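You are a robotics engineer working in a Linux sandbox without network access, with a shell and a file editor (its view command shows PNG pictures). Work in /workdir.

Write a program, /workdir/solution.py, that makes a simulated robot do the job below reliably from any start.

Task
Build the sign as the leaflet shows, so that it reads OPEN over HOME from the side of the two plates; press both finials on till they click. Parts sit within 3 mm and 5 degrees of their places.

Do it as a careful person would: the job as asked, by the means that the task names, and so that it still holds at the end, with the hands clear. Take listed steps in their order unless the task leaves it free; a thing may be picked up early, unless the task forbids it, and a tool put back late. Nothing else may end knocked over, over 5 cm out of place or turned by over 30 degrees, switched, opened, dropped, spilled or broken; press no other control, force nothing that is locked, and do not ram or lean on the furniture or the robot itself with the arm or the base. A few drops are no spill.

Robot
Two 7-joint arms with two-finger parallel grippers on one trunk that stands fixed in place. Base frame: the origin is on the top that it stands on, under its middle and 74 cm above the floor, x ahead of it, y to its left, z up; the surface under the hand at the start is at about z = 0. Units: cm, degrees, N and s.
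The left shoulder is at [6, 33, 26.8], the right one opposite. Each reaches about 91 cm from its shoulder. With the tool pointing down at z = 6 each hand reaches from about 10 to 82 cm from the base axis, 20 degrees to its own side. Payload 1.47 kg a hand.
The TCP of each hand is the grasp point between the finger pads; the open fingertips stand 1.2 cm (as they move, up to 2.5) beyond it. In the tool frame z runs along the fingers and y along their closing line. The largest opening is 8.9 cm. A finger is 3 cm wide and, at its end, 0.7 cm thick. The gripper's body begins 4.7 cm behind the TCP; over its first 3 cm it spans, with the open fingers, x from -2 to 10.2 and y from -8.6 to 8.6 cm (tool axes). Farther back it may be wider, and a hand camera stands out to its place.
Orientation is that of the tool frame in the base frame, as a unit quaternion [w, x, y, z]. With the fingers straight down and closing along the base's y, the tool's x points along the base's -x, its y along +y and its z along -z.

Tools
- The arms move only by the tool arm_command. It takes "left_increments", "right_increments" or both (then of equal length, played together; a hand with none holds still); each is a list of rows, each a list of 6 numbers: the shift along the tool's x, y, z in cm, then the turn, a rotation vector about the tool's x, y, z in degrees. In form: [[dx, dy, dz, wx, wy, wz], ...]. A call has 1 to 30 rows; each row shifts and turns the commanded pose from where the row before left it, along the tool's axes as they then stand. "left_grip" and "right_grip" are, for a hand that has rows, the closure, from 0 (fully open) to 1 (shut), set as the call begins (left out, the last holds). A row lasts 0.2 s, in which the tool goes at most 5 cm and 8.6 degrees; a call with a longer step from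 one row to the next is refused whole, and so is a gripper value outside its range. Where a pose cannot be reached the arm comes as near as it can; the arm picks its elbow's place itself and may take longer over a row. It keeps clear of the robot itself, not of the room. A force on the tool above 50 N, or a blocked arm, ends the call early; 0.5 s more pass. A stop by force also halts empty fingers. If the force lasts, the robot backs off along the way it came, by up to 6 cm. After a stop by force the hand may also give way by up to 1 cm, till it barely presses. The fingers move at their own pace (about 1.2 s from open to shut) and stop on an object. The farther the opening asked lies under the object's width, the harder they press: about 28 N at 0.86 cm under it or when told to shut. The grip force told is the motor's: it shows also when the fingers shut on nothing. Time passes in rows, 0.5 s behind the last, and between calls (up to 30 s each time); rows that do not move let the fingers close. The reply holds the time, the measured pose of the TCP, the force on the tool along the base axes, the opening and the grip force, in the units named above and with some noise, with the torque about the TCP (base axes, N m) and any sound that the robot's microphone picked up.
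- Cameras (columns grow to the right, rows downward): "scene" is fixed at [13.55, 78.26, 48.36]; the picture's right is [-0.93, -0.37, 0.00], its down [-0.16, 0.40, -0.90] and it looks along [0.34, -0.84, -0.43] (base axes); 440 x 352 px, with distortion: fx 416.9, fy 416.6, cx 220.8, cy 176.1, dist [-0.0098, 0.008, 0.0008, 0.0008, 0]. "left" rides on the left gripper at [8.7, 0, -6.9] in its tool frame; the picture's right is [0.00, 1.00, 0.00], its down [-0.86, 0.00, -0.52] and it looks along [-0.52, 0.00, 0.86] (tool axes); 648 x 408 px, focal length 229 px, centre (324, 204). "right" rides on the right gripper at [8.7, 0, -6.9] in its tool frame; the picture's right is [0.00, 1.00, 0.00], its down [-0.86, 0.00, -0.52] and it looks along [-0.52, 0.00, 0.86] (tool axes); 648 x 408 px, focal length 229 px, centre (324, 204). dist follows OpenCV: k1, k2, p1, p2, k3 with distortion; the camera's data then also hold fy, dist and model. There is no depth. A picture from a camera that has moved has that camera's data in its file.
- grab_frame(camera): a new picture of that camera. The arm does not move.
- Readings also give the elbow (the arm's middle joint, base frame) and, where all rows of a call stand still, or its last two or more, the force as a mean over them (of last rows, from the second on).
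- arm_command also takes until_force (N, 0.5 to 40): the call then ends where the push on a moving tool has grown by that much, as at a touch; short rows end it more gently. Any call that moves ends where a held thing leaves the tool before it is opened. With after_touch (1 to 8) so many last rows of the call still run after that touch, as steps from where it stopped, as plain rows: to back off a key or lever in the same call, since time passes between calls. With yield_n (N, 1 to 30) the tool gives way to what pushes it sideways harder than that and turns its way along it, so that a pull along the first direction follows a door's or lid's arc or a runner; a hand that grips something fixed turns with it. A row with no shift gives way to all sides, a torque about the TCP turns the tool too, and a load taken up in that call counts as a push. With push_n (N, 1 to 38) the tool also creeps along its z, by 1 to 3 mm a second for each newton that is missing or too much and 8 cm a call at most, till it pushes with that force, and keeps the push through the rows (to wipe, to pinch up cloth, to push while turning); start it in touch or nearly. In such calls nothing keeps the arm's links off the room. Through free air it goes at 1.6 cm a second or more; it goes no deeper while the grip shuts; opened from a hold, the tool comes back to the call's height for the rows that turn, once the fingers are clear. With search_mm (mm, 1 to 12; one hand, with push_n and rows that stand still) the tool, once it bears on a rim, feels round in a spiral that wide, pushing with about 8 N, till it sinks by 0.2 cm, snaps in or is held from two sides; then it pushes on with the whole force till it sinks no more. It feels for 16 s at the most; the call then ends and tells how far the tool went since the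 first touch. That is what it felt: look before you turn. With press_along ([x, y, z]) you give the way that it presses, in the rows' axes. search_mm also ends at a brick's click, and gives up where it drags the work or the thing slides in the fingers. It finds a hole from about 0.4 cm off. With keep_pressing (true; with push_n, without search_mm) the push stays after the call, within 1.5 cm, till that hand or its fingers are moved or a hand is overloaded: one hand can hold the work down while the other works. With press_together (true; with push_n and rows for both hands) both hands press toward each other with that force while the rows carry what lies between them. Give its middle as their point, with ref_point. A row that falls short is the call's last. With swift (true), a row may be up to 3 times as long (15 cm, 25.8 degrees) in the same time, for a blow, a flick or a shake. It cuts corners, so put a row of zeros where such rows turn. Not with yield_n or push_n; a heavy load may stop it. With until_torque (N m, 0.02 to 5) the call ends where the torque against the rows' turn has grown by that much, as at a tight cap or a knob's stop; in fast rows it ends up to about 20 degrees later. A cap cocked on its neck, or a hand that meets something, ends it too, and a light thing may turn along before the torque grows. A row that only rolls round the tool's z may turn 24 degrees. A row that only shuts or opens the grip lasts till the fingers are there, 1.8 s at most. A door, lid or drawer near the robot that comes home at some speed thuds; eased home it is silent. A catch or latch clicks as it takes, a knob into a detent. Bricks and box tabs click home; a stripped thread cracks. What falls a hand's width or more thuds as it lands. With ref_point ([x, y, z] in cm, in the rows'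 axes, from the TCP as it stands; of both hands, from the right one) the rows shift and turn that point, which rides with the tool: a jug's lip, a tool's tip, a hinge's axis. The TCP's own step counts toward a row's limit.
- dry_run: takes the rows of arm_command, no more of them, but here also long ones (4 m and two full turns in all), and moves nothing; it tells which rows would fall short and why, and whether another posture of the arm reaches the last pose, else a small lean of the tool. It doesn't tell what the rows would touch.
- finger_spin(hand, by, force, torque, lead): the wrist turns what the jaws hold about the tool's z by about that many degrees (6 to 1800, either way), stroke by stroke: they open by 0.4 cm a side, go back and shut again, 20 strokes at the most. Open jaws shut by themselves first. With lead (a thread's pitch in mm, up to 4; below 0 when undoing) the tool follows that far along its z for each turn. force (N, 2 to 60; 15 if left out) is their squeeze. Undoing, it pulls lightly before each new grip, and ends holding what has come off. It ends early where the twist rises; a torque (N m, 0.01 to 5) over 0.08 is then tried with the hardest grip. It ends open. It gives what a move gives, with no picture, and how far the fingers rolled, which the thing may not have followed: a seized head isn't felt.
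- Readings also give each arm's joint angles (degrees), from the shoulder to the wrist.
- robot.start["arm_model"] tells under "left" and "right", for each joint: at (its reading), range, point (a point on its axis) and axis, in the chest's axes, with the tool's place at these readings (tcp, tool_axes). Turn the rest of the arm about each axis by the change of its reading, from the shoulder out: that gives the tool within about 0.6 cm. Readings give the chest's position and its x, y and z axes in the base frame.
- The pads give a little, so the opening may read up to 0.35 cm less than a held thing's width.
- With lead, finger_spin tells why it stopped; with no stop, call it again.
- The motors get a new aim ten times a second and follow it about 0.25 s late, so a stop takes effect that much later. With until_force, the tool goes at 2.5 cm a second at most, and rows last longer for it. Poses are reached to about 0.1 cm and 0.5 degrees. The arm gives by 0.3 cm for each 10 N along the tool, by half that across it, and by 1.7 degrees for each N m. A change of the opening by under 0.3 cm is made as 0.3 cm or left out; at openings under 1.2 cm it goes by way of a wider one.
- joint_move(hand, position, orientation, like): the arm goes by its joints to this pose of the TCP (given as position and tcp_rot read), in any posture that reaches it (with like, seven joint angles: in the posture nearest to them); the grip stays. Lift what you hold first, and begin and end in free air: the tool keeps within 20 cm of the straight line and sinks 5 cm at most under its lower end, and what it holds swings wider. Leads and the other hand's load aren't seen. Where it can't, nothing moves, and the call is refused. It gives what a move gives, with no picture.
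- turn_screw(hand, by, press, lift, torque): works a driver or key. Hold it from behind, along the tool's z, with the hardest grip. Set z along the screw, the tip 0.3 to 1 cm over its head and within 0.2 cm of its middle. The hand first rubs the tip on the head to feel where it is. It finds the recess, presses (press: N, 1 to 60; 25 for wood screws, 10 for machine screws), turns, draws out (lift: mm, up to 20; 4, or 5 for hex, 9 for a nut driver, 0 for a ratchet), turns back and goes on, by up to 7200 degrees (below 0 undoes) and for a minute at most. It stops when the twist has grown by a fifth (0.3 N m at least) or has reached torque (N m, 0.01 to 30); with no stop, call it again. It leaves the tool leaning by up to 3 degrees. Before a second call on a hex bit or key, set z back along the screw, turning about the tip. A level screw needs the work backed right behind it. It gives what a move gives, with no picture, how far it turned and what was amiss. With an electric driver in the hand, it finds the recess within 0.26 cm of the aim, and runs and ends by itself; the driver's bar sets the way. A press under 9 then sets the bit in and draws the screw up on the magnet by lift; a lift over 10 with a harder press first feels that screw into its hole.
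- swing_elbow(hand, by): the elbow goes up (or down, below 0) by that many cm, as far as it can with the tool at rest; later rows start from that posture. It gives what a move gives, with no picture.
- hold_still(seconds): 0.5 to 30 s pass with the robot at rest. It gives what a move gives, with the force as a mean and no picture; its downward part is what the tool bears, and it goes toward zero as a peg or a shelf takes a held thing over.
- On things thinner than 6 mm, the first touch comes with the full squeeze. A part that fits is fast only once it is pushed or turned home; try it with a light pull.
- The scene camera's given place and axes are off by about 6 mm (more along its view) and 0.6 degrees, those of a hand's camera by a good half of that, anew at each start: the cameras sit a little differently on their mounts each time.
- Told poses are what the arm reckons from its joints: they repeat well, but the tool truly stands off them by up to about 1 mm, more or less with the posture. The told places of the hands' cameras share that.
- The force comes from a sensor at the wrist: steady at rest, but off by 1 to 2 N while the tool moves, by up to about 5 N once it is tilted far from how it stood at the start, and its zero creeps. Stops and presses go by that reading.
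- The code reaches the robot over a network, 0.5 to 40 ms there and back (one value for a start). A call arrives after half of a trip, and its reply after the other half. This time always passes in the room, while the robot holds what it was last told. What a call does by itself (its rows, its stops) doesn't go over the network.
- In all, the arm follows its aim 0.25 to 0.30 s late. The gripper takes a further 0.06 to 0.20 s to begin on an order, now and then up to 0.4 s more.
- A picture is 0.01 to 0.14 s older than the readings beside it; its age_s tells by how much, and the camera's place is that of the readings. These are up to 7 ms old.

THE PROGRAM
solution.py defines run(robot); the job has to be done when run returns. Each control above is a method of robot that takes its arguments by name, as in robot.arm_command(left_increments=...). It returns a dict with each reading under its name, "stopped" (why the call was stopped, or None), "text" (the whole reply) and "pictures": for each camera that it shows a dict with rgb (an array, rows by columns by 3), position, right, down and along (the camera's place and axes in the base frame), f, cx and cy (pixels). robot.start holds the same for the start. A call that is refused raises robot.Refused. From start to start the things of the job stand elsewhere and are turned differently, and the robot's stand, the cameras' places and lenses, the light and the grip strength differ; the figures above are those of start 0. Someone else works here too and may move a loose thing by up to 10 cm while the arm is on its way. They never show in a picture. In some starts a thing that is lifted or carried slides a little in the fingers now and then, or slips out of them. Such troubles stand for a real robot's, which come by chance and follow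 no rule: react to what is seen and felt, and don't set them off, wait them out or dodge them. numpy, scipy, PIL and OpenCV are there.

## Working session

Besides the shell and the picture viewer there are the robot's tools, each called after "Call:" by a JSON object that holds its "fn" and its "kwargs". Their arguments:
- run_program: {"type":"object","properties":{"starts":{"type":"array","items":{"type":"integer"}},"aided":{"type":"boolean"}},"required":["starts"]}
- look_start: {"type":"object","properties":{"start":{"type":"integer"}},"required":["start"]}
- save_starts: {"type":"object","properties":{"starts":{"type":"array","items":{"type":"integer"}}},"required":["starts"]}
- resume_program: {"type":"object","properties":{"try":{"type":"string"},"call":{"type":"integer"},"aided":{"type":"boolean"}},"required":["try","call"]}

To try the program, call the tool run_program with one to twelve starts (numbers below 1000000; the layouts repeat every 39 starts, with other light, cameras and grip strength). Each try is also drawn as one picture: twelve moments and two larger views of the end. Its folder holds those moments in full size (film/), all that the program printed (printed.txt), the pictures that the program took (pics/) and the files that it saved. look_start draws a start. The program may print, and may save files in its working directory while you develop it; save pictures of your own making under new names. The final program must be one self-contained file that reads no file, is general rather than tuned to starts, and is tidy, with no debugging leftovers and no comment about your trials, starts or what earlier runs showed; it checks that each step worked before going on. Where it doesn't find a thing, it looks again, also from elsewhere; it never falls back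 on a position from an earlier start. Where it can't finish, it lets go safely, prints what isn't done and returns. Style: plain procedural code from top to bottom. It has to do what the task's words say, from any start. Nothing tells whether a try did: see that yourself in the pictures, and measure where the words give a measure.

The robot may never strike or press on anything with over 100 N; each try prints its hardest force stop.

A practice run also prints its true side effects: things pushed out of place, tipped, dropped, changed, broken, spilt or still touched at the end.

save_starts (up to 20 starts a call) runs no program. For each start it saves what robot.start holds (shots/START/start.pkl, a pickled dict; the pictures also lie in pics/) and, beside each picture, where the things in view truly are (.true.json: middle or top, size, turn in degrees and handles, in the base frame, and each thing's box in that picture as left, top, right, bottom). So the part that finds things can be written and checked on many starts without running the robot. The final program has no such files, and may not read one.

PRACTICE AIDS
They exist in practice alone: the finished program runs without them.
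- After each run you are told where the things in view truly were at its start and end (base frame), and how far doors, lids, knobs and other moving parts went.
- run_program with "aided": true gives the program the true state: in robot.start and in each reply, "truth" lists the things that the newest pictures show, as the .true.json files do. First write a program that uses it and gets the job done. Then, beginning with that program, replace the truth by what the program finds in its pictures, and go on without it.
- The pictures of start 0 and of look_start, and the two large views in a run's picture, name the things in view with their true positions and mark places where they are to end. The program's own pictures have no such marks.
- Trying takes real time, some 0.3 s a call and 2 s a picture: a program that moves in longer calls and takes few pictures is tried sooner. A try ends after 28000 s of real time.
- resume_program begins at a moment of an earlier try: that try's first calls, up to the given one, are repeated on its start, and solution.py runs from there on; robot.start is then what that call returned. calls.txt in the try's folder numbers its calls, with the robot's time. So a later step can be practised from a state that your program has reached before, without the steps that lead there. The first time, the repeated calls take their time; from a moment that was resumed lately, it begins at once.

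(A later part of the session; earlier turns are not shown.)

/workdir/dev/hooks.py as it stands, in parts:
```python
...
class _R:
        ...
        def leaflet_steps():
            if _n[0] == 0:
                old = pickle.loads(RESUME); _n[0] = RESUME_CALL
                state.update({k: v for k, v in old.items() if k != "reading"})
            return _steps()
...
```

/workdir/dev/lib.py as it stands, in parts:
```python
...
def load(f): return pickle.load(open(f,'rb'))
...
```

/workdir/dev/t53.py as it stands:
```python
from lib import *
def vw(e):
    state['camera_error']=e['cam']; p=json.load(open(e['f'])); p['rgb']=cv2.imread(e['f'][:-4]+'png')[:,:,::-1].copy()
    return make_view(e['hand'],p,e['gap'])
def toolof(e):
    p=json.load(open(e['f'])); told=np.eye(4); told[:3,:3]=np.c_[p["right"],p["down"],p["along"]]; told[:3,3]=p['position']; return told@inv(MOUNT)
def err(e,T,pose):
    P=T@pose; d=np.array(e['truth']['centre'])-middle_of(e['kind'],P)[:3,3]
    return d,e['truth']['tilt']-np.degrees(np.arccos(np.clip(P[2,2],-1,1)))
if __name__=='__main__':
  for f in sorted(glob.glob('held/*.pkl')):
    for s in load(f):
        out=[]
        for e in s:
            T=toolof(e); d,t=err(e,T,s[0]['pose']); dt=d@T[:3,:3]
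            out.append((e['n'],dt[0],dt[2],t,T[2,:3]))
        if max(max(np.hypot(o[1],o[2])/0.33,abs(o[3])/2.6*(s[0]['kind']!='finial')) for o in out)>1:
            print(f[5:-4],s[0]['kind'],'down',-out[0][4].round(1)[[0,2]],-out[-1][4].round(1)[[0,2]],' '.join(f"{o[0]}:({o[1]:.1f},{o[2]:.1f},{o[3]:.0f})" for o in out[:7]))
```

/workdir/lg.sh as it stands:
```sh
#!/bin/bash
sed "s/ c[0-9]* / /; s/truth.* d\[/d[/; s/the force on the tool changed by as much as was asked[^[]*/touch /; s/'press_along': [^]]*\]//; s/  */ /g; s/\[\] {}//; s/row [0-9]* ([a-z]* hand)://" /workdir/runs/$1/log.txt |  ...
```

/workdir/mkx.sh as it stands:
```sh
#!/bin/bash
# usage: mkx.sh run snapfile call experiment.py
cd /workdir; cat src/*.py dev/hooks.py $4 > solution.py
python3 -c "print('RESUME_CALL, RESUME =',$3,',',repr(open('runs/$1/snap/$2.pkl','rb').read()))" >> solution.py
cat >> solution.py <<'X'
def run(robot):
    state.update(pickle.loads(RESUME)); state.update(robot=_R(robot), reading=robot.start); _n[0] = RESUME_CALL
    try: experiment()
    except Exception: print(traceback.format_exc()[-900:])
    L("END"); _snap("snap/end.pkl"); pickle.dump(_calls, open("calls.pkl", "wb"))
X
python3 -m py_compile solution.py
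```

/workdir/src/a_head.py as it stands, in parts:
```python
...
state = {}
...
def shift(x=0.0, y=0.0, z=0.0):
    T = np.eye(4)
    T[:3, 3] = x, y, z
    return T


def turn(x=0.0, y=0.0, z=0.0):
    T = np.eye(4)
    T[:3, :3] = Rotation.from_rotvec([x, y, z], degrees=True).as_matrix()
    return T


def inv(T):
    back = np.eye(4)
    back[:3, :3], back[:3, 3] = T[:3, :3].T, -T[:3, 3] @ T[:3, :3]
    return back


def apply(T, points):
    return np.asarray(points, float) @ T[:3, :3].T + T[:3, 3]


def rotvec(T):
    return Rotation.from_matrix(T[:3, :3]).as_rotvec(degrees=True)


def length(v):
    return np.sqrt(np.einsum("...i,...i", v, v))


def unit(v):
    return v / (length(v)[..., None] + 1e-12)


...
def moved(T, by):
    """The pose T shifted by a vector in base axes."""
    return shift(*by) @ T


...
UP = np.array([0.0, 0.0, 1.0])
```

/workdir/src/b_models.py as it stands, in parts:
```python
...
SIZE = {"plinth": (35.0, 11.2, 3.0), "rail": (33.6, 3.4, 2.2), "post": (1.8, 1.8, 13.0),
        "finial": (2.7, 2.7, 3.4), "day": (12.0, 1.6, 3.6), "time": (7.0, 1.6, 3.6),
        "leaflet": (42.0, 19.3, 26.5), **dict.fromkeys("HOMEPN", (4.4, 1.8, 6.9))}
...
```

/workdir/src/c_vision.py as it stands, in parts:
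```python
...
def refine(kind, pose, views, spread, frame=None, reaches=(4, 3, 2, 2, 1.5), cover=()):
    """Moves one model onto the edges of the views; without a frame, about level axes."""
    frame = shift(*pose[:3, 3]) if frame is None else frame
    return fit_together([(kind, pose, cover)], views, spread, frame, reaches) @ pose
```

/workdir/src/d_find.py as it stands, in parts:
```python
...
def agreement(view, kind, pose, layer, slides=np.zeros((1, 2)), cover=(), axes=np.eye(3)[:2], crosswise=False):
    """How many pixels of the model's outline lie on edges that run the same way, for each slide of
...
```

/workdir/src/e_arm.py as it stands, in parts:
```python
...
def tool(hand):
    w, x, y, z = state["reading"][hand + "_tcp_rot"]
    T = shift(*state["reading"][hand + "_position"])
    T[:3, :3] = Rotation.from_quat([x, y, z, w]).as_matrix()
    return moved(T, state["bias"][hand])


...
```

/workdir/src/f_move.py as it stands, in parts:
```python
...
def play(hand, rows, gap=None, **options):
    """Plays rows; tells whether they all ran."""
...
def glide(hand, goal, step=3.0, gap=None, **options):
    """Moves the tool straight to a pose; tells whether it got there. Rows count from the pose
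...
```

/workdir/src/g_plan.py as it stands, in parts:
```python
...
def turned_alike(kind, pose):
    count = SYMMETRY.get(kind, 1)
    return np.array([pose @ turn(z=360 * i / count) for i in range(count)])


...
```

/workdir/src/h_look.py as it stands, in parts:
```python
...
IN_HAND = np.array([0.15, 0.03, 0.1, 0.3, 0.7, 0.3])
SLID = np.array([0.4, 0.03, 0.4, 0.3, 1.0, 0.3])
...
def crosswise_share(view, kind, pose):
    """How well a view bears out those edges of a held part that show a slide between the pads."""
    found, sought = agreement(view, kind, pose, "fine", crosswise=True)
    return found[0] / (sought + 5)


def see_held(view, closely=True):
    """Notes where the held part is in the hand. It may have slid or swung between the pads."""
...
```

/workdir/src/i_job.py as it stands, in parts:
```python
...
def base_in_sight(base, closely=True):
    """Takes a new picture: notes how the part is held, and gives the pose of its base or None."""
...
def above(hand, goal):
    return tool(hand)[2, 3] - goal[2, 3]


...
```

```bash
cd /workdir && cat > dev/x2.py <<'E'
def experiment():
    steps = leaflet_steps(); step = steps[0]; load = state["load"]; hand = load["hand"]; depth = step["depth"]
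    entries = turned_alike("H", step["entry"]); P = tool(hand) @ load["pose"]
    entry = min(entries, key=lambda e: length(rotvec(inv(step["base"]["pose"] @ e) @ P)))
    shown = base_in_sight(step["base"], False); seat = shown @ entry
    def wrench():
        play(hand, [[0.0] * 6] * 2); r = state["reading"]
        return np.array(r[hand + "_mean force"]), np.array(r[hand + "_moment"])
    for y in (0, 0.09, -0.09, 0.2):
        for x in ((-0.3, -0.2, -0.12, -0.05, 0.02, 0.09, 0.16, 0.3) if y == 0 else (-0.25, -0.12, 0, 0.12)):
            goal = seat @ shift(x, y) @ inv(load["pose"])
            glide(hand, moved(tool(hand), (depth + 0.2 - above(hand, goal)) * UP), 0.5)
            glide(hand, moved(goal, (depth + 0.15) * UP), 0.5)
            F0, M0 = wrench(); t0 = (tool(hand) - goal)[:3, 3] @ seat[:3, :3]
            free = glide(hand, moved(goal, (depth - 0.5) * UP), 0.1, until_force=3)
            t1 = (tool(hand) - goal)[:3, 3] @ seat[:3, :3]
            if not free: glide(hand, moved(tool(hand), -0.25 * UP), 0.1)
            F, M = wrench(); F, M = F - F0, (M - M0) * 100
            foot = apply(tool(hand) @ load["pose"], (0, 0, 0)) - tool(hand)[:3, 3]
            M = (M - np.cross(foot, F)) @ seat[:3, :3]; F = F @ seat[:3, :3]
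            t2 = (tool(hand) - goal)[:3, 3] @ seat[:3, :3]
            print(x, y, free, t0, t1, t2, "F", F.round(1), "cop", (np.array([-M[1], M[0]]) / F[2]).round(1))
E
./mkx.sh 030_start71 look0049 49 dev/x2.py
```

```text
(no output)
```

Call:
{"fn": "resume_program", "kwargs": {"try": "030_start71", "call": 49, "aided": true}}

```text
start 71: the program ran to its end; ended at 228 s after 120 calls; force stops 0; side effects: sign home h is still touched; picture: runs/031_start71/film.png
truly, at the start (base frame, cm): sign plinth middle [38.3, -4.9, 1.5], turned -93.0 degrees; letter rail middle [24.8, 1.0, 1.1], turned -88.0 degrees; block letter middle [28.7, 29.2, 3.4], turned -176.0 degrees; block letter middle [50.2, 24.1, 3.4], turned 91.0 degrees; block letter middle [26.2, 36.4, 3.4], turned 145.0 degrees; block letter middle [36.4, 37.1, 3.4], turned 130.0 degrees; block letter middle [51.1, 15.5, 3.4], turned -42.0 degrees; block letter middle [43.2, 17.9, 3.4], turned -25.0 degrees; block letter middle [8.2, 17.0, 3.4], turned -76.0 degrees; block letter middle [40.2, 24.4, 3.4], turned -157.0 degrees; sign post middle [52.0, -27.1, 0.9], turned 99.0 degrees; sign post middle [44.1, -33.4, 0.9], turned 97.0 degrees; day plate middle [25.2, -34.6, 1.8], turned -179.0 degrees; time plate middle [17.8, -12.5, 1.8], turned 98.0 degrees; ball finial middle [26.0, -25.6, 1.3], turned 179.0 degrees; ball finial middle [49.5, -10.2, 1.3], turned -157.0 degrees
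truly, at the end (base frame, cm): sign plinth middle [38.3, -4.9, 1.5], turned -93.0 degrees; letter rail middle [24.8, 1.0, 1.1], turned -88.0 degrees; block letter middle [40.2, 4.3, 6.5], turned 87.0 degrees; block letter middle [50.2, 24.1, 3.4], turned 91.0 degrees; block letter middle [26.2, 36.4, 3.4], turned 145.0 degrees; block letter middle [36.4, 37.1, 3.4], turned 130.0 degrees; block letter middle [51.1, 15.5, 3.4], turned -42.0 degrees; block letter middle [43.2, 17.9, 3.4], turned -25.0 degrees; block letter middle [8.2, 17.0, 3.4], turned -76.0 degrees; block letter middle [40.2, 24.4, 3.4], turned -157.0 degrees; sign post middle [52.0, -27.1, 0.9], turned 99.0 degrees; sign post middle [44.1, -33.4, 0.9], turned 97.0 degrees; day plate middle [25.2, -34.6, 1.8], turned -179.0 degrees; time plate middle [17.8, -12.5, 1.8], turned 98.0 degrees; ball finial middle [26.0, -25.6, 1.3], turned 179.0 degrees; ball finial middle [49.5, -10.2, 1.3], turned -157.0 degrees
-0.3 0 False [-0.04 -0.    1.78] [-0.05 -0.02  1.6 ] [-0.05 -0.04  1.6 ] F [1.3 1.2 5. ] cop [-1.1 -0.2]
-0.2 0 False [ 0.05 -0.07  1.69] [ 0.06 -0.06  1.58] [ 0.05 -0.08  1.58] F [1.5 1.5 4.8] cop [-0.7 -1.5]
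-0.12 0 False [0.01 0.04 1.79] [0.   0.02 1.57] [-0.01  0.01  1.57] F [1.6 1.5 4.9] cop [-2.5 -1.9]
-0.05 0 False [ 0.05 -0.01  1.77] [ 0.1  -0.02  1.52] [ 0.13 -0.05  1.49] F [2.2 1.1 4.4] cop [-2.8 -2.6]
0.02 0 False [ 0.04 -0.02  1.75] [ 0.08 -0.04  1.49] [ 0.08 -0.07  1.48] F [1.9 1.5 5. ] cop [-1.1  1.7]
0.09 0 False [-0.1  -0.02  1.73] [-0.02 -0.02  1.48] [-0.01 -0.02  1.28] F [ 0.1  0.1 -0.1] cop [-49.7 -13.5]
0.16 0 True [0.01 0.01 1.79] [ 0.01 -0.01  1.17] [ 0.01 -0.01  1.18] F [-0.1  0.1 -0.1] cop [-41.2  24.4]
0.3 0 False [ 0.03 -0.01  1.83] [-0.05  0.03  1.52] [-0.05  0.02  1.36] F [-2.3 -0.9  0.8] cop [-1.9 -1.5]
-0.25 0.09 False [-0.04  0.01  1.81] [-0.06 -0.03  1.59] [-0.07 -0.05  1.58] F [1.2 1.2 5. ] cop [-1.1  0.7]
-0.12 0.09 False [-0.    0.01  1.73] [-0.01  0.01  1.59] [-0.02 -0.01  1.58] F [1.5 1.3 4.8] cop [-3.2  0.1]
0 0.09 False [-0.    0.01  1.7 ] [ 0.07 -0.1   1.51] [ 0.06 -0.08  1.51] F [ 2.7 -1.   4.6] cop [-1.9 -0.9]
0.12 0.09 False [-0.07 -0.03  1.74] [-0.05 -0.07  1.48] [-0.02 -0.06  1.26] F [ 0.1 -1.5  0.1] cop [ 60.4 192.8]
-0.25 -0.09 False [0.05 0.13 1.81] [0.03 0.02 1.58] [0.02 0.01 1.58] F [1.2 1.5 4.9] cop [-2.  -0.7]
-0.12 -0.09 False [-0.    0.04  1.68] [-0.01  0.03  1.59] [-0.02  0.01  1.59] F [1.4 1.3 5. ] cop [-2.9  0.7]
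0 -0.09 False [0.07 0.04 1.68] [0.11 0.03 1.45] [0.14 0.04 1.21] F [ 1.2 -0.1 -0.5] cop [-2.1 -8.3]
0.12 -0.09 False [-0.1  -0.03  1.79] [-0.01  0.04  1.46] [0.01 0.01 1.44] F [2.1 1.3 4.5] cop [-3.1 -1.9]
-0.25 0.2 False [ 0.01 -0.05  1.81] [ 0.04 -0.03  1.63] [ 0.02 -0.05  1.62] F [0.9 1.3 4.9] cop [ 2.2 -0.2]
-0.12 0.2 False [0.01 0.04 1.72] [0.02 0.03 1.61] [-0.01  0.01  1.6 ] F [0.6 1.2 4.7] cop [2.7 0.4]
0 0.2 False [0.02 0.09 1.72] [-0.01  0.08  1.62] [-0.04  0.06  1.62] F [0.9 1.  4.9] cop [2.  1.5]
0.12 0.2 False [0.04 0.   1.71] [0.03 0.02 1.63] [ 0.   -0.    1.63] F [0.7 1.1 4.6] cop [2.2 0.7]
```

```bash
cd /workdir/dev && export OMP_NUM_THREADS=1 OPENBLAS_NUM_THREADS=1 && cat > t55.py <<'E'
from t53 import *
def v0(view,closely,ld): state['load']=ld; see_held(view,closely)
def make(reach=(4,3,2,2,1.5),side=0.3,down=0.1,up=0.2,thr=0.5,keep=0.15,tw=0.1):
    def f(view,closely,load):
        if not closely: return
        kind, expected, pads = load["kind"], view["tool"] @ load["pose"], view["tool"] @ shift(z=1.5)
        pose = refine(kind, expected, [view], IN_HAND, pads, reach)
        share = crosswise_share(view, kind, pose)
        if share < thr:
            downward=unit(-pads[2,[0,2]]); axes=np.array([downward,downward[::-1]*(1,-1)])@pads[:3,[0,2]].T
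            slides, rivals = np.mgrid[-0.9:1.51:0.1, -0.9:0.91:0.15].reshape(2, -1).T, [(share + keep, pose)]
            cost=length(slides*np.c_[np.where(slides[:,0]>0,down,up),np.full(len(slides),side)])
            for notch in (0, -1, 1, -2, 2, -4, 4, -6, 6):
                swung = pads @ turn(y=notch * 26 / max(SIZE[kind])) @ inv(pads) @ expected
                found, _ = agreement(view, kind, swung, "coarse", slides, axes=axes, crosswise=True)
                i=np.argmax(found * (1 - 2*cost))
                rival = refine(kind, moved(swung, slides[i]@axes), [view], SLID, pads, (4, 3, 2, 2, 1.5))
                rivals.append((crosswise_share(view, kind, rival) - tw * abs(notch) ** 0.7 - cost[i], rival))
            pose = max(rivals, key=lambda rival: rival[0])[1]
        load["pose"] = inv(view["tool"]) @ pose
    return f
V={'v0':v0,'a':make(),'b':make(reach=(3,2,2,1.5)),'c':make(tw=0.05,keep=0.1,thr=0.6)}
if __name__=='__main__':
  tot={k:[] for k in V}
  for f in sorted(glob.glob('held/*.pkl')):
    for s in load(f):
        lds={k:{'kind':s[0]['kind'],'pose':s[0]['pose']} for k in V}; out={k:[] for k in V}; prev=None; bad=False
        for e in s:
            v=vw(e); T=v['tool']; closely=prev is None or not(length(T[:3,3]-prev[:3,3])<1.7 and T[2,3]<prev[2,3]-0.3); prev=T
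            d0,t0=err(e,T,s[0]['pose'])
            if abs(t0)>7 and e['kind']!='finial': break
            for k in V:
                V[k](v,closely,lds[k]); d,t=err(e,T,lds[k]['pose']); d=(d@T[:3,:3])[[0,2]]; t*=e['kind']!='finial'
                out[k].append(f"({d[0]:.1f},{d[1]:.1f},{t:.0f})"); tot[k].append((length(d),abs(t)))
                bad|=length(d)>0.33 or abs(t)>2.6
        if bad:
            print(f[5:-4],s[0]['kind'],s[0]['n'])
            for k in V: print('   ',k,' '.join(out[k][:8]))
  for k in V: a=np.array(tot[k]); print(k,len(a),a.mean(0),(a[:,0]>0.33).sum(),(a[:,1]>2.6).sum())
E
time python3 t55.py
```

```text
029_start55 finial 500
    v0 (-0.2,-0.0,-0) (-0.3,0.3,0) (-0.2,0.4,0) (-0.2,0.3,0)
    a (-0.2,-0.0,-0) (-0.3,0.3,0) (-0.2,0.4,0) (-0.2,0.3,0)
    b (-0.2,-0.0,-0) (-0.3,0.3,0) (-0.2,0.4,0) (-0.2,0.3,0)
    c (-0.2,-0.0,-0) (-0.3,0.3,0) (-0.2,0.4,0) (-0.2,0.3,0)
029_start55 O 612
    v0 (-0.1,-0.1,-0) (0.1,-0.1,-0) (0.0,-0.1,-0) (-0.0,-0.0,-0)
    a (-0.1,-0.1,-0) (0.1,-0.1,-0) (0.0,-0.1,-0) (-0.0,-0.0,-0)
    b (-0.1,-0.1,-0) (0.1,-0.1,-0) (0.0,-0.1,-0) (-0.0,-0.0,-0)
    c (-0.1,-0.1,-0) (-0.2,0.1,-4) (-0.3,0.2,-4) (-0.3,0.2,-4)
029_start55 P 694
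    v0 (0.3,0.3,2) (-0.1,0.2,2)
    a (0.3,0.3,2) (-0.1,0.2,2)
    b (0.3,0.3,2) (-0.1,0.2,2)
    c (0.3,0.3,2) (-0.1,0.1,2)
029_start64 M 311
    v0 (0.2,-0.2,1) (-0.0,-0.1,0)
    a (0.1,-0.2,4) (-0.1,-0.0,3)
    b (0.2,-0.2,1) (-0.0,-0.1,0)
    c (0.1,-0.2,4) (-0.1,-0.0,3)
029_start64 M 331
    v0 (-0.3,0.2,1) (-0.1,0.1,1)
    a (-0.3,0.2,1) (-0.1,0.1,1)
    b (-0.3,0.2,1) (-0.1,0.1,1)
    c (-0.3,0.2,1) (-0.1,0.1,1)
029_start64 finial 484
    v0 (0.1,0.0,-0) (-0.2,0.2,0) (-0.2,0.2,0) (-0.2,0.3,-0)
    a (0.1,0.0,-0) (-0.2,0.2,0) (-0.2,0.2,0) (-0.2,0.3,-0)
    b (0.1,0.0,-0) (-0.2,0.2,0) (-0.2,0.2,0) (-0.2,0.3,-0)
    c (0.1,0.0,-0) (-0.2,0.2,0) (-0.2,0.2,0) (-0.2,0.3,-0)
030_start61 E 147
    v0 (0.1,-0.0,-0) (0.2,-0.1,-0) (0.1,-0.0,-0) (0.2,-0.0,-0) (0.2,-0.0,3) (0.1,-0.1,3) (0.1,-0.1,3)
    a (0.1,-0.0,-0) (0.2,-0.1,-0) (0.1,-0.0,-0) (0.2,-0.0,-0) (0.2,-0.0,3) (0.1,-0.1,3) (0.1,-0.1,3)
    b (0.1,-0.0,-0) (0.2,-0.1,-0) (0.1,-0.0,-0) (0.2,-0.0,-0) (0.2,-0.0,3) (0.1,-0.1,3) (0.1,-0.1,3)
    c (0.1,-0.0,-0) (0.2,-0.1,-0) (0.1,-0.0,-0) (0.2,-0.0,-0) (0.2,-0.0,3) (0.1,-0.1,3) (0.1,-0.1,3)
030_start61 post 248
    v0 (0.2,-0.0,-0) (0.2,-0.0,-0)
    a (0.2,-0.0,-0) (0.2,-0.0,-0)
    b (0.2,-0.0,-0) (0.2,-0.0,-0)
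    c (0.2,-0.0,-0) (0.2,-0.1,3)
030_start61 O 432
    v0 (0.0,0.0,-0) (-0.1,0.2,-3) (-0.1,0.1,3) (-0.1,0.2,3)
    a (0.0,0.0,-0) (0.0,0.0,-1) (0.1,-0.0,0) (0.1,0.0,0)
    b (0.0,0.0,-0) (0.0,0.0,-1) (0.1,-0.0,0) (0.1,0.0,0)
    c (0.0,0.0,-0) (0.0,0.0,-1) (0.1,-0.0,0) (0.1,0.0,0)
030_start63 P 398
    v0 (0.2,0.1,-0) (0.3,-0.4,-0) (0.3,-0.4,-0) (0.3,-0.3,-0) (0.3,-0.3,-0) (0.3,-0.3,-0) (0.3,-0.4,-0)
    a (0.2,0.1,-0) (0.3,-0.3,-0) (0.2,-0.4,-0) (0.3,-0.3,-0) (0.2,-0.3,-0) (0.2,-0.3,-0) (0.3,-0.3,-0)
    b (0.2,0.1,-0) (0.3,-0.3,-0) (0.2,-0.4,-0) (0.3,-0.3,-0) (0.2,-0.3,-0) (0.2,-0.3,-0) (0.3,-0.3,-0)
    c (0.2,0.1,-0) (0.3,-0.3,-0) (0.2,-0.4,-0) (0.3,-0.3,-0) (0.2,-0.3,-0) (0.2,-0.3,-0) (0.3,-0.3,-0)
030_start65 post 162
    v0 (0.1,0.1,0) (-0.4,0.3,1) (-0.4,0.3,1) (-0.7,0.6,-3) (-1.1,0.8,1) (-1.0,0.9,2) (-1.1,0.8,2) (-1.3,1.0,-1)
    a (0.1,0.1,0) (-0.1,0.2,1) (-0.1,0.2,1) (-0.0,0.1,1) (-0.1,0.1,-2) (-0.1,0.1,-2) (-0.1,0.1,-2) (-0.1,0.1,-3)
    b (0.1,0.1,0) (-0.4,0.3,0) (-0.4,0.3,1) (-0.4,0.3,1) (-0.5,0.2,-3) (-0.5,0.2,-2) (-0.5,0.2,-2) (-0.5,0.1,-3)
    c (0.1,0.1,0) (-0.1,0.2,1) (-0.1,0.2,1) (-0.0,0.1,1) (-0.3,0.3,-2) (-0.3,0.3,-2) (-0.3,0.2,-2) (-0.3,0.2,-3)
030_start65 O 520
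    v0 (0.1,-0.0,-0) (0.2,-0.2,3) (0.2,-0.2,3) (0.5,-0.5,-1) (0.1,-0.1,2) (0.2,-0.2,2) (0.5,-0.5,2) (0.1,-0.1,-2)
    a (0.1,0.0,-0) (0.2,0.3,3) (0.3,0.4,3) (0.2,0.3,3) (0.3,0.2,-2) (0.4,0.2,-2) (0.3,0.2,-2) (0.1,-0.1,-2)
    b (0.1,-0.0,-0) (0.1,0.1,3) (0.1,0.2,3) (0.1,0.1,3) (0.1,0.0,-2) (0.1,0.0,-2) (0.0,-0.0,-2) (0.0,-0.1,-1)
    c (0.1,0.0,-0) (0.0,0.5,-5) (0.1,0.5,-5) (0.1,0.4,-5) (0.0,0.4,-2) (0.1,0.4,-2) (0.0,0.3,-2) (0.1,0.1,-2)
030_start66 P 422
    v0 (-0.3,0.1,1) (-0.1,0.1,1)
    a (-0.3,0.1,1) (-0.1,0.1,1)
    b (-0.3,0.1,1) (-0.1,0.1,1)
    c (-0.3,0.1,1) (-0.1,0.1,1)
030_start66 P 441
    v0 (0.0,-0.0,-0) (-0.0,-0.2,-0) (-0.0,-0.2,-0) (0.0,-0.2,-0) (-0.1,-0.2,3) (-0.1,-0.2,3) (-0.1,-0.2,3) (-0.1,-0.1,2)
    a (0.0,-0.0,-0) (-0.0,-0.2,-0) (-0.0,-0.2,-0) (0.1,-0.2,-0) (-0.1,-0.2,3) (-0.1,-0.2,3) (-0.1,-0.2,3) (-0.1,-0.1,2)
    b (0.0,-0.0,-0) (-0.1,0.4,4) (-0.1,0.4,-4) (-0.1,0.4,-4) (0.0,-0.2,-1) (0.0,-0.1,-1) (0.0,-0.1,-1) (-0.0,-0.1,-1)
    c (0.0,-0.0,-0) (-0.0,-0.2,-0) (-0.0,-0.2,-0) (0.1,-0.2,-0) (-0.1,-0.2,3) (-0.1,-0.2,3) (-0.1,-0.2,3) (-0.1,-0.1,2)
030_start68 post 167
    v0 (0.2,0.0,0) (-0.1,0.3,-1) (-0.1,0.3,1) (-0.1,0.3,1)
    a (0.2,0.0,0) (-0.1,0.3,-1) (-0.1,0.3,1) (-0.1,0.3,1)
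    b (0.2,0.0,0) (-0.1,0.3,-1) (-0.1,0.3,1) (-0.1,0.3,1)
    c (0.2,0.0,0) (-0.1,0.3,-1) (-0.1,0.3,1) (-0.1,0.3,1)
030_start68 O 278
    v0 (0.2,0.0,-0) (-0.1,-0.0,-4) (-0.1,-0.0,4) (-0.0,0.0,4) (-0.1,0.0,4) (-0.0,0.1,3) (-0.1,0.1,3)
    a (0.2,-0.0,-0) (-0.1,-0.0,-4) (-0.1,-0.1,4) (-0.0,-0.0,4) (-0.1,-0.0,4) (-0.0,0.0,3) (-0.0,0.0,3)
    b (0.2,0.0,-0) (-0.1,-0.0,-4) (-0.1,-0.1,4) (-0.0,-0.0,4) (-0.1,-0.0,4) (-0.0,0.0,3) (-0.0,0.0,3)
    c (0.2,-0.0,-0) (-0.1,-0.0,-4) (-0.1,-0.1,4) (-0.0,-0.0,4) (-0.1,-0.0,4) (-0.0,0.0,3) (-0.0,0.0,3)
030_start69 finial 265
    v0 (0.1,0.1,-0) (0.3,-0.3,0) (0.2,-0.2,0) (0.2,-0.2,0)
    a (0.1,0.1,-0) (-0.0,0.1,0) (-0.1,0.2,0) (-0.1,0.2,0)
    b (0.1,0.1,-0) (0.0,0.1,0) (-0.0,0.1,0) (-0.1,0.1,0)
    c (0.1,0.1,-0) (-0.0,0.1,0) (-0.1,0.2,0) (-0.1,0.2,0)
030_start69 P 417
    v0 (0.0,-0.2,-0)
    a (-0.1,0.1,-0)
    b (-0.1,0.1,-0)
    c (-0.1,-0.0,-3)
030_start70 P 433
    v0 (-0.1,0.1,-0) (-0.2,0.8,3) (-0.1,0.7,3) (-0.2,0.7,3) (-0.9,0.5,3) (-0.9,0.5,-3) (-0.9,0.5,-3) (-0.8,0.5,-3)
    a (0.1,0.0,-0) (-0.1,0.7,3) (-0.1,0.6,3) (-0.1,0.6,2) (-0.0,0.0,-1) (-0.1,-0.0,1) (-0.0,0.0,1) (-0.0,-0.0,1)
    b (-0.1,0.1,-0) (-0.2,0.8,3) (-0.1,0.7,3) (-0.2,0.7,3) (0.0,0.0,-1) (-0.0,-0.0,1) (-0.0,0.0,1) (0.0,-0.0,1)
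    c (0.1,0.0,-0) (-0.0,0.1,-1) (0.0,0.0,-1) (-0.0,0.0,-1) (-0.0,0.1,-1) (-0.1,0.0,1) (-0.1,0.0,1) (-0.4,-0.3,-6)
030_start71 O 74
    v0 (0.2,0.0,-0) (0.1,0.0,-0) (0.2,-0.0,-0) (0.1,-0.1,-0)
    a (0.2,0.0,-0) (0.1,0.0,-0) (0.1,-0.0,-0) (0.0,-0.1,-0)
    b (0.2,0.0,-0) (0.1,0.0,-0) (0.2,-0.0,-0) (0.1,-0.1,-0)
    c (0.2,0.0,-0) (-0.1,0.2,-4) (-0.1,0.1,-4) (-0.2,0.1,-4)
030_start71 E 376
    v0 (-0.2,0.1,-0) (-0.2,0.1,-0) (-0.1,0.1,-0) (-0.2,0.1,-0) (0.2,-0.4,-0) (0.3,-0.5,-0) (0.3,-0.4,-0) (0.3,-0.5,-0)
    a (-0.2,0.1,-0) (-0.2,0.1,-0) (-0.1,0.1,-0) (-0.2,0.1,-0) (-0.2,0.1,-0) (-0.2,0.0,-0) (-0.2,0.1,-0) (-0.2,0.0,-0)
    b (-0.2,0.1,-0) (-0.2,0.1,-0) (-0.1,0.1,-0) (-0.2,0.1,-0) (-0.2,0.1,-0) (-0.2,0.0,-0) (-0.1,0.1,-0) (-0.2,0.0,-0)
    c (-0.2,0.1,-0) (0.2,-0.3,-0) (0.2,-0.3,-0) (0.2,-0.3,-0) (0.2,-0.4,-1) (0.2,-0.4,-1) (0.2,-0.3,-1) (0.2,-0.4,-1)
v0 806 [0.154 0.443] 43 26
a 806 [0.13  0.428] 25 22
b 806 [0.133 0.439] 31 24
c 806 [0.135 0.488] 41 32
real	1m50.955s
user	1m41.805s
sys	0m6.786s
```

```bash
cd /workdir && for r in 030_start6{0,1,2,3,5,6,7,8,9} 030_start7{0,1}; do echo "$r: $(./lg.sh $r 90 | grep -E "DROPPED|LOST" | awk '{print $1,$3,$4,$5}' | uniq -f1 | tr '\n' ';')"; done; ./lg.sh 030_start62 190 | sed -n '/=== STEP 4/,$p' | grep -v -E "see_sign|locate" | head -48
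```

```text
030_start60: 68 DROPPED O ;68 holding LOST O;209 DROPPED post ;209 holding LOST post;
030_start61: 66 DROPPED O ;66 holding LOST O;267 DROPPED post ;267 holding LOST post;
030_start62: 
030_start63: 78 DROPPED O ;78 holding LOST O;
030_start65: 454 holding LOST finial;
030_start66: 393 holding LOST P;
030_start67: 
030_start68: 
030_start69: 327 holding LOST O;420 DROPPED P ;420 holding LOST P;
030_start70: 62 holding LOST H;
030_start71: 449 DROPPED day ;449 holding LOST day;
116 t233 === STEP 4 E
116 t233 plan_carry E left cost 6.3 grip [0.66 0. 6.56][166.3 0. -68.9] out [-5.39 -1.71 6.66]
116 t233 plan_carry E none
128 t281 still_there True E 0.73 [ 0.87 23.96 0. ] d[ 0.23 0.14 -0.05] yaw -162.0 tilt 0
130 t282 still_there True E 0.65 [ 1.18 24.05 0. ] d[-0.08 0.05 -0.05] yaw -162.0 tilt 0
142 t301 find_again ['E'] True near [ 0.95 24.1 3.45] fallen 0
142 t301 take E False
142 t301 plan_carry E left cost 9.4 grip [ 0.66 -0. 6.56][-166.3 0. 68.9] out [0. 0. 8.]
142 t301 plan_carry E none
146 t329 still_there True E 0.75 [ 1.02 24.02 -0. ] d[ 0.08 0.08 -0.05] yaw -162.0 tilt 0
147 t329 arm_command l {} stop: None [0.46, 23.91, 11.04] F [-0.5, -0.8, 0.0] gap 2.76 [] {'left hand out of reach, approached as far as the arm can': "row 4 (row 4: the arm would meet the r
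158 t347 find_again ['E'] True near [ 1.06 24.04 3.45] fallen 0
158 t347 take E False
158 t347 plan_carry E left cost 11.4 grip [0.42 0. 6.63][-173.9 0. 46.6] out [0. 0. 8.]
158 t347 plan_carry E none
158 t347 stopovers up [0. 0. 1.] 24 0.0
158 t347 plan_carry E left cost 10.8 grip [-0. 0.58 6.07][100.8 100.8 -41.8] out [ 1.76 -5.38 6.66]
158 t347 plan_carry E left cost 10.8 grip [-0. 0.58 6.07][100.8 100.8 -41.8] out [ 1.76 -5.38 6.66]
162 t385 still_there True E 0.60 [ 1.12 23.82 -0. ] d[-0.02 0.28 -0.05] yaw -162.0 tilt 0
164 t386 still_there True E 0.60 [ 1.15 23.72 -0. ] d[-0.05 0.38 -0.05] yaw -162.0 tilt 0
176 t404 find_again ['E'] True near [ 1.04 24.03 3.45] fallen 0
176 t404 take E False
176 t404 move_over E True
176 t404 plan_carry E left cost 11.5 grip [0.42 0. 6.63][-173.9 0. 46.6] out [0. 0. 8.]
176 t404 plan_carry E none
176 t404 stopovers up [0. 0. 1.] 24 0.0
176 t404 plan_carry E left cost 11.4 grip [0.42 0. 6.63][-173.9 0. 46.6] out [0. 0. 8.]
176 t404 plan_carry E left cost 11.4 grip [0.42 0. 6.63][-173.9 0. 46.6] out [0. 0. 8.]
180 t440 still_there True E 0.74 [ 0.95 24.02 -0. ] d[ 0.15 0.08 -0.05] yaw -162.0 tilt 0
181 t440 arm_command l {} stop: None [0.59, 23.99, 11.21] F [-0.4, -0.4, 0.4] gap 2.72 [] {'left hand out of reach, approached as far as the arm can': "row 4 (row 4: the arm would meet the r
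192 t458 find_again ['E'] True near [ 1.04 24.04 3.45] fallen 0
192 t458 take E False
192 t458 move_over E True
192 t458 plan_carry E right cost 15.8 grip [0. 0.58 6.07][100.8 100.8 -41.8] out [ 1.69 -5.4 6.66]
192 t458 plan_carry E none
192 t458 stopovers up [0. 0. 1.] 24 0.0
192 t458 plan_carry E right cost 12.8 grip [0. 0.58 6.07][100.8 100.8 -41.8] out [ 1.69 -5.4 6.66]
192 t458 plan_carry E right cost 12.8 grip [0. 0.58 6.07][100.8 100.8 -41.8] out [ 1.69 -5.4 6.66]
199 t500 still_there True E 0.63 [ 0.99 24.01 -0. ] d[ 0.11 0.09 -0.05] yaw -162.0 tilt 0
201 t502 still_there True E 0.65 [ 0.97 24.16 -0. ] d[ 0.13 -0.06 -0.05] yaw -162.0 tilt 0
216 t531 find_again ['E'] True near [ 1.06 24.04 3.45] fallen 0
216 t531 take E False
216 t531 move_over E True
216 t531 plan_carry E left cost 16.6 grip [0. 0.58 6.07][100.8 100.8 -41.8] out [0. 0. 8.]
216 t531 plan_carry E none
216 t531 stopovers up [0. 0. 1.] 24 0.0
216 t531 plan_carry E left cost 14.3 grip [0. 0.58 6.07][100.8 100.8 -41.8] out [0. 0. 8.]
216 t531 plan_carry E left cost 14.3 grip [0. 0.58 6.07][100.8 100.8 -41.8] out [0. 0. 8.]
```

```bash
cd /workdir/dev && export OMP_NUM_THREADS=1 OPENBLAS_NUM_THREADS=1 && cat t49.py; python3 t49.py 2>&1 | tail -30; grep -h "would meet" ../runs/030_start62/texts.txt | cut -c1-260 | sort | uniq -c
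```

```text
from tp import *
state.update(load('/workdir/runs/030_start62/snap/end.pkl'))
for f in sorted(glob.glob('/workdir/runs/0[23]*/calls.pkl')):
    for n,(k,a,r,_) in enumerate(load(f)):
        for h in HANDS:
            m=r.get(h+' hand out of reach, approached as far as the arm can')
            if m and "robot's body" in m:
                q=np.array(r[h+'_joint angles']); T=chain(h,q)[2][0]; g=r[h+'_finger_gap']; P=hand_points(round(g,1))[0]; W=apply(T,P)
                ob=robot_obstacles(); d=np.array([distances(W,[o]) for o in ob]); i,j=np.unravel_index(d.argmin(),d.shape)
                mid,rad=arm_balls(h,q); da=np.array([distances(mid[0,4:],[o])-rad[4:] for o in ob])
                print(f[14:25],n+1,h[0],T[:3,3].round(1),'gap',g,'ob',i,f'd {d.min():.1f} at tool',P[j].round(1),'z %.0f'%W[j,2],'arm',da.min().round(1),np.unravel_index(da.argmin(),da.shape),m[-32:-16])
026_start62 120 l [-0.7 23.5  7.7] gap 2.76 ob 3 d 3.4 at tool [-1.6  2.1  2.5] z 7 arm 10.3 (3, 4) short by 0.5 cm 
026_start62 138 l [-0.7 23.5  7.7] gap 2.76 ob 3 d 3.4 at tool [-1.6  2.1  2.5] z 7 arm 10.4 (3, 4) short by 0.5 cm 
026_start62 156 l [-0.7 23.5  7.7] gap 2.81 ob 3 d 3.4 at tool [-1.6  2.1  2.5] z 7 arm 10.4 (3, 4) short by 0.5 cm 
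026_start62 174 l [-0.8 23.5  7.7] gap 2.76 ob 3 d 3.4 at tool [-1.6  2.1  2.5] z 7 arm 10.4 (3, 4) short by 0.6 cm 
026_start62 192 l [-0.7 23.6  7.7] gap 2.72 ob 3 d 3.4 at tool [-1.6  2.   2.5] z 7 arm 10.3 (3, 4) short by 0.5 cm 
026_start62 210 l [-0.7 23.6  7.7] gap 2.81 ob 3 d 3.4 at tool [-1.6  2.1  2.5] z 7 arm 10.4 (3, 4) short by 0.5 cm 
026_start62 228 l [-0.8 23.5  7.8] gap 2.81 ob 3 d 3.4 at tool [-1.6  2.1  2.5] z 7 arm 10.4 (3, 4) short by 0.5 cm 
026_start62 249 l [-0.8 23.5  7.7] gap 2.76 ob 3 d 3.4 at tool [-1.6  2.1  2.5] z 7 arm 10.4 (3, 4) short by 0.5 cm 
026_start62 267 l [-0.7 23.6  7.8] gap 2.72 ob 3 d 3.4 at tool [-1.6  2.   2.5] z 7 arm 10.3 (3, 4) short by 0.5 cm 
026_start62 285 l [-0.8 23.6  7.7] gap 2.72 ob 3 d 3.4 at tool [-1.6  2.   2.5] z 7 arm 10.4 (3, 4) short by 0.5 cm 
030_start61 478 r [ 3.3 -7.7  7.1] gap 5.57 ob 0 d 0.5 at tool [-1.6  4.2  1.2] z 6 arm 2.8 (2, 8) short by 0.6 cm 
030_start62 131 l [-0.7 23.6  8.1] gap 2.76 ob 3 d 3.3 at tool [-1.6  2.1  2.5] z 7 arm 10.4 (3, 4) short by 1.0 cm 
030_start62 147 l [ 0.5 23.9 11. ] gap 2.76 ob 3 d 2.4 at tool [-1.6  2.1  2.5] z 10 arm 10.3 (3, 4) short by 0.8 cm 
030_start62 165 l [ 1.6 22.5  7.2] gap 5.6 ob 3 d 2.4 at tool [-1.6 -3.5  2.2] z 7 arm 4.7 (2, 6) short by 0.5 cm 
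030_start62 181 l [ 0.6 24.  11.2] gap 2.72 ob 3 d 2.5 at tool [-1.6  2.8  1.5] z 11 arm 7.0 (3, 4) short by 1.0 cm 
030_start62 202 r [ 1.7 22.5  7.5] gap 5.55 ob 3 d 2.4 at tool [-1.6 -3.4  2.2] z 7 arm 3.9 (2, 4) short by 0.8 cm 
030_start62 222 l [ 1.2 23.  15.2] gap 5.55 ob 3 d 2.1 at tool [-1.6 -3.4  2.2] z 15 arm 5.8 (2, 6) short by 1.2 cm 
030_start62 224 l [ 1.2 23.  15.2] gap 5.55 ob 3 d 2.1 at tool [-1.6 -3.4  2.2] z 15 arm 5.8 (2, 6) short by 1.1 cm 
030_start62 243 r [ 1.4 22.7  6.1] gap 5.55 ob 3 d 2.5 at tool [-1.6 -3.4  2.2] z 5 arm 6.9 (2, 5) short by 0.9 cm 
030_start62 299 r [ 2.8 22.9 15.2] gap 5.55 ob 3 d 1.9 at tool [-1.6 -3.4  2.2] z 15 arm 3.7 (2, 4) short by 0.6 cm 
030_start62 301 r [ 2.8 22.9 15.1] gap 5.55 ob 3 d 1.9 at tool [-1.6 -3.4  2.2] z 15 arm 3.6 (2, 4) short by 1.0 cm 
030_start62 328 r [ 1.7 22.6  7.3] gap 5.55 ob 3 d 2.4 at tool [1.6 3.4 2.2] z 7 arm 3.2 (1, 5) short by 0.6 cm 
      1 left hand out of reach, approached as far as the arm can: row 1 (row 1: the arm would meet the robot's body; short by 1.1 cm and 0.0 degrees)
      1 left hand out of reach, approached as far as the arm can: row 1 (row 1: the arm would meet the robot's body; short by 1.2 cm and 1.0 degrees)
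      1 left hand out of reach, approached as far as the arm can: row 3 (row 3: the arm would meet the robot's body; short by 0.5 cm and 0.0 degrees)
      1 left hand out of reach, approached as far as the arm can: row 3 (row 3: the arm would meet the robot's body; short by 1.0 cm and 0.0 degrees)
      1 left hand out of reach, approached as far as the arm can: row 4 (row 4: the arm would meet the robot's body; short by 0.8 cm and 0.0 degrees)
      1 left hand out of reach, approached as far as the arm can: row 4 (row 4: the arm would meet the robot's body; short by 1.0 cm and 0.0 degrees)
      1 right hand out of reach, approached as far as the arm can: row 1 (row 1: the arm would meet the other arm; short by 1.0 cm and 0.0 degrees)
      1 right hand out of reach, approached as far as the arm can: row 1 (row 1: the arm would meet the robot's body; short by 0.6 cm and 1.0 degrees)
      1 right hand out of reach, approached as far as the arm can: row 1 (row 1: the arm would meet the robot's body; short by 1.0 cm and 1.0 degrees)
      1 right hand out of reach, approached as far as the arm can: row 3 (row 3: the arm would meet the other arm; short by 2.4 cm and 4.0 degrees)
      1 right hand out of reach, approached as far as the arm can: row 3 (row 3: the arm would meet the robot's body; short by 0.6 cm and 0.0 degrees)
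      1 right hand out of reach, approached as far as the arm can: row 3 (row 3: the arm would meet the robot's body; short by 0.8 cm and 0.0 degrees)
      1 right hand out of reach, approached as far as the arm can: row 3 (row 3: the arm would meet the robot's body; short by 0.9 cm and 0.0 degrees)
      1 right hand out of reach, approached as far as the arm can: row 5 (row 5: the arm would meet the other arm; short by 1.3 cm and 0.0 degrees)
```

View /workdir/shots/23/pics/000_scene.png

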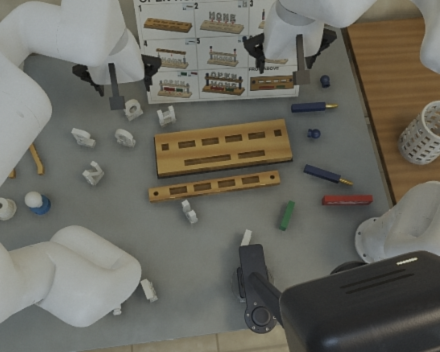

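```bash
cd /workdir && ./lg.sh 030_start70 190 | sed -n '/=== STEP 14/,$p' | grep -v -E "see_sign|still_there" | head -44 | cut -c1-170; for r in 030_start6{1,3,6,7,8,9} 030_start71 029_start55 029_start64; do echo "$r: $(./lg.sh $r 190 | sed -n '/=== STEP 14/,$p' | grep -B40 -E "take (day|time) True" | grep -E "plan_carry (day|time) [lr]|feel_into|sits" | sed 's/plan_carry//; s/ out.*//; s/ d\[.*//' | cut -d' ' -f3- | tr '\n' ';' | cut -c1-420)"; done
```

```text
523 t1001 === STEP 14 day
523 t1001 plan_carry day right cost 9.5 grip [ 4.67 -0. 5.36][-166.3 -0. 68.9] out [1.16 5.54 6.66]
534 t1016 see_held 0.89 moved [-0.05 0. 0.01][-0. -0.1 0. ] d[-0.04 0.14 -0.04] yaw 79.0 tilt 0
534 t1016 take day True
537 t1020 see_held 0.85 moved [-0.01 -0. 0.01][-0. -0.1 0. ] d[ 0.01 0.19 -0. ] yaw 92.0 tilt 20
539 t1022 see_held 0.77 moved [ 0. 0. -0.][-0. -0. 0.] d[0.03 0.2 0.04] yaw 93.0 tilt 20
541 t1023 arm_command r {'until_force': 4} stop: None [31.62, 6.53, 8.52] F [0.7, 0.6, 0.7] gap 1.6 
542 t1024 arm_command r {'until_force': 3} stop:  touch [31.66, 6.02, 8.57] F [0.9, 1.7, 0.5] gap 1.6 [] {'stopped in row 16 (right hand)': "the force on the tool changed
543 t1028 arm_command r {'until_force': 4} stop: None [31.87, 6.39, 7.84] F [0.4, 1.1, 0.7] gap 1.6 
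544 t1031 arm_command r {'until_force': 6} stop:  touch [31.93, 6.41, 7.87] F [0.4, 0.6, 1.4] gap 1.6 [] {'stopped in row 3 (right hand)': "the force on the tool changed 
544 t1032 above [-0.13 0. 0.1 ]
544 t1032 feel_into_groove True
546 t1033 arm_command r {'until_force': 4} stop: None [32.63, 6.38, 7.64] F [0.5, 0.9, 0.6] gap 2.21 
548 t1038 sits False day 0.46 [ 0.01 0.03 -0.38][-1.4 -0. -0.6] d[-1.03 -0.07 0.6 ] yaw 91.0 tilt 90
556 t1054 sits False day 0.20 [-0. -0.01 0.14][ 0.3 -0.5 -0.2] d[-1.13 -0.13 0.6 ] yaw 91.0 tilt 90
558 t1058 sits False day 0.20 [-0.03 -0.02 0.12][ 0.5 -1.2 0.1] d[-1.14 -0.09 0.6 ] yaw 91.0 tilt 90
568 t1075 locate 4v m1 day MISSING
568 t1075 locate 4v m2 day[34.4 1.8 3.8][ 77. -76. -63.]0.46/1<plate 0.3 tilt 90>
571 t1112 locate 5v m2 day[34.4 1.8 3.9][-75. -76. 66.]0.50/2<plate 0.2 tilt 90>
598 t1177 locate 17v m1 day MISSING
598 t1177 locate 17v m2 day[34.3 1.7 3.6][ 66. -65. -71.]0.63/1<plate 0.0 tilt 90>
602 t1215 locate 18v m2 day[34.3 1.7 3.7][ 68. -67. -69.]0.67/2<plate 0.0 tilt 90>
602 t1215 print_side 0.663
602 t1215 find_again ['day'] True near [34.01 1.72 1.31] fallen 1
602 t1215 confirm day False
602 t1215 plan_carry day none
602 t1215 stopovers up [0. 0. 1.] 24 1.3
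602 t1215 plan_carry day none
602 t1215 plan_carry day none
602 t1215 move_over day False
602 t1215 clear_round day False
605 t1250 END
030_start61:  day right cost 6.8 grip [-4.42 -0. 5.44][ 0. 150. -0.];feel_into_groove True;sits True day 0.71 [-0.02 0.01 -0.06][-2.7 -0.2 0.5]; time right cost 3.4 grip [0.18 0. 5.31][-178.5 -0. 23.5];
030_start63:  day right cost 1.8 grip [-0.18 0. 5.31][ 0. 165. -0.];feel_into_groove True;sits True day 0.73 [-0.03 0.01 0.07][ 1.9 0.1 -0.1]; time right cost 1.2 grip [-0. 0. 4.99][ 0. 180. 0.];
030_start66:  day left cost 4.4 grip [-0.42 -0. 5.44][ 0. 150. -0.];feel_into_groove True;sits True day 0.80 [-0.03 -0.01 -0. ][-1.4 -0.3 0.5]; time right cost 2.3 grip [0. 0. 4.99][-180. 0. 0.];
030_start67:  day right cost 5.1 grip [-0.42 -0. 5.44][ 0. 150. -0.];feel_into_groove True;sits True day 0.81 [-0.02 -0.01 0.03][ 1.8 0. -0.1]; time right cost 3.5 grip [-0.18 0. 5.31][ 0. 165. -0.];
030_start68:  day right cost 2.0 grip [0.18 0. 5.31][-178.5 0. 23.5];feel_into_groove True;sits True day 0.78 [-0.05 -0.04 -0.03][-0.9 0.1 -0.2]; time right cost 2.4 grip [-0.18 0. 5.31][-178.5 -0. -23.5];
030_start69:  day right cost 2.2 grip [ 0.18 -0. 5.31][-178.5 -0. 23.5];feel_into_groove True;sits True day 0.78 [-0.06 0.05 -0.06][ 0.3 -0.1 0.3]; time right cost 3.1 grip [0.18 0. 5.31][-178.5 -0. 23.5];
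030_start71:  day right cost 3.1 grip [0.18 0. 5.31][178.5 0. -23.5]; day right cost 2.7 grip [0.18 0. 5.31][-178.5 -0. 23.5];feel_into_groove True;sits True day 0.76 [0.02 0.01 0.06][-2.5 -0.1 0.2]; time right cost 2.3 grip [ 0.18 -0. 5.31][178.5 0. -23.5];
029_start55:  day right cost 1.5 grip [-0.18 0. 5.31][ -0. 165. 0.]; day right cost 1.5 grip [0.18 0. 5.31][-178.5 -0. 23.5];feel_into_groove True;sits True day 0.77 [0.01 0.01 0.04][-2.1 -0.1 0.4]; time right cost 2.5 grip [-0.18 0. 5.31][ 0. 165. -0.]; time right cost 6.6 grip [-0.89 -2.33 1.8 ][ 29.6 110.4 110.4]; time right cost 6.6 grip [-0.89 -2.33 1.8 ][ 29.6 110.4 110.4]; time right cost 5.2 grip [-3.09 0. 2.87][ -0. 150.
029_start64:  day right cost 1.8 grip [0. 0. 4.99][-180. -0. 0.]; day right cost 7.2 grip [ 2.61 -2.33 1.8 ][ 29.6 110.4 110.4]; day right cost 4.3 grip [ 3.62 -2.26 1.8 ][ 41.8 -100.8 -100.8]; day right cost 4.3 grip [ 3.62 -2.26 1.8 ][ 41.8 -100.8 -100.8]; day left cost 4.0 grip [3.09 0. 2.87][ -0. -150. 0.]; day left cost 4.0 grip [3.09 0. 2.87][ -0. -150. 0.]; day left cost 3.6 grip [3.09 0. 2.87][ -0. -150. 0.]; day left cos
```

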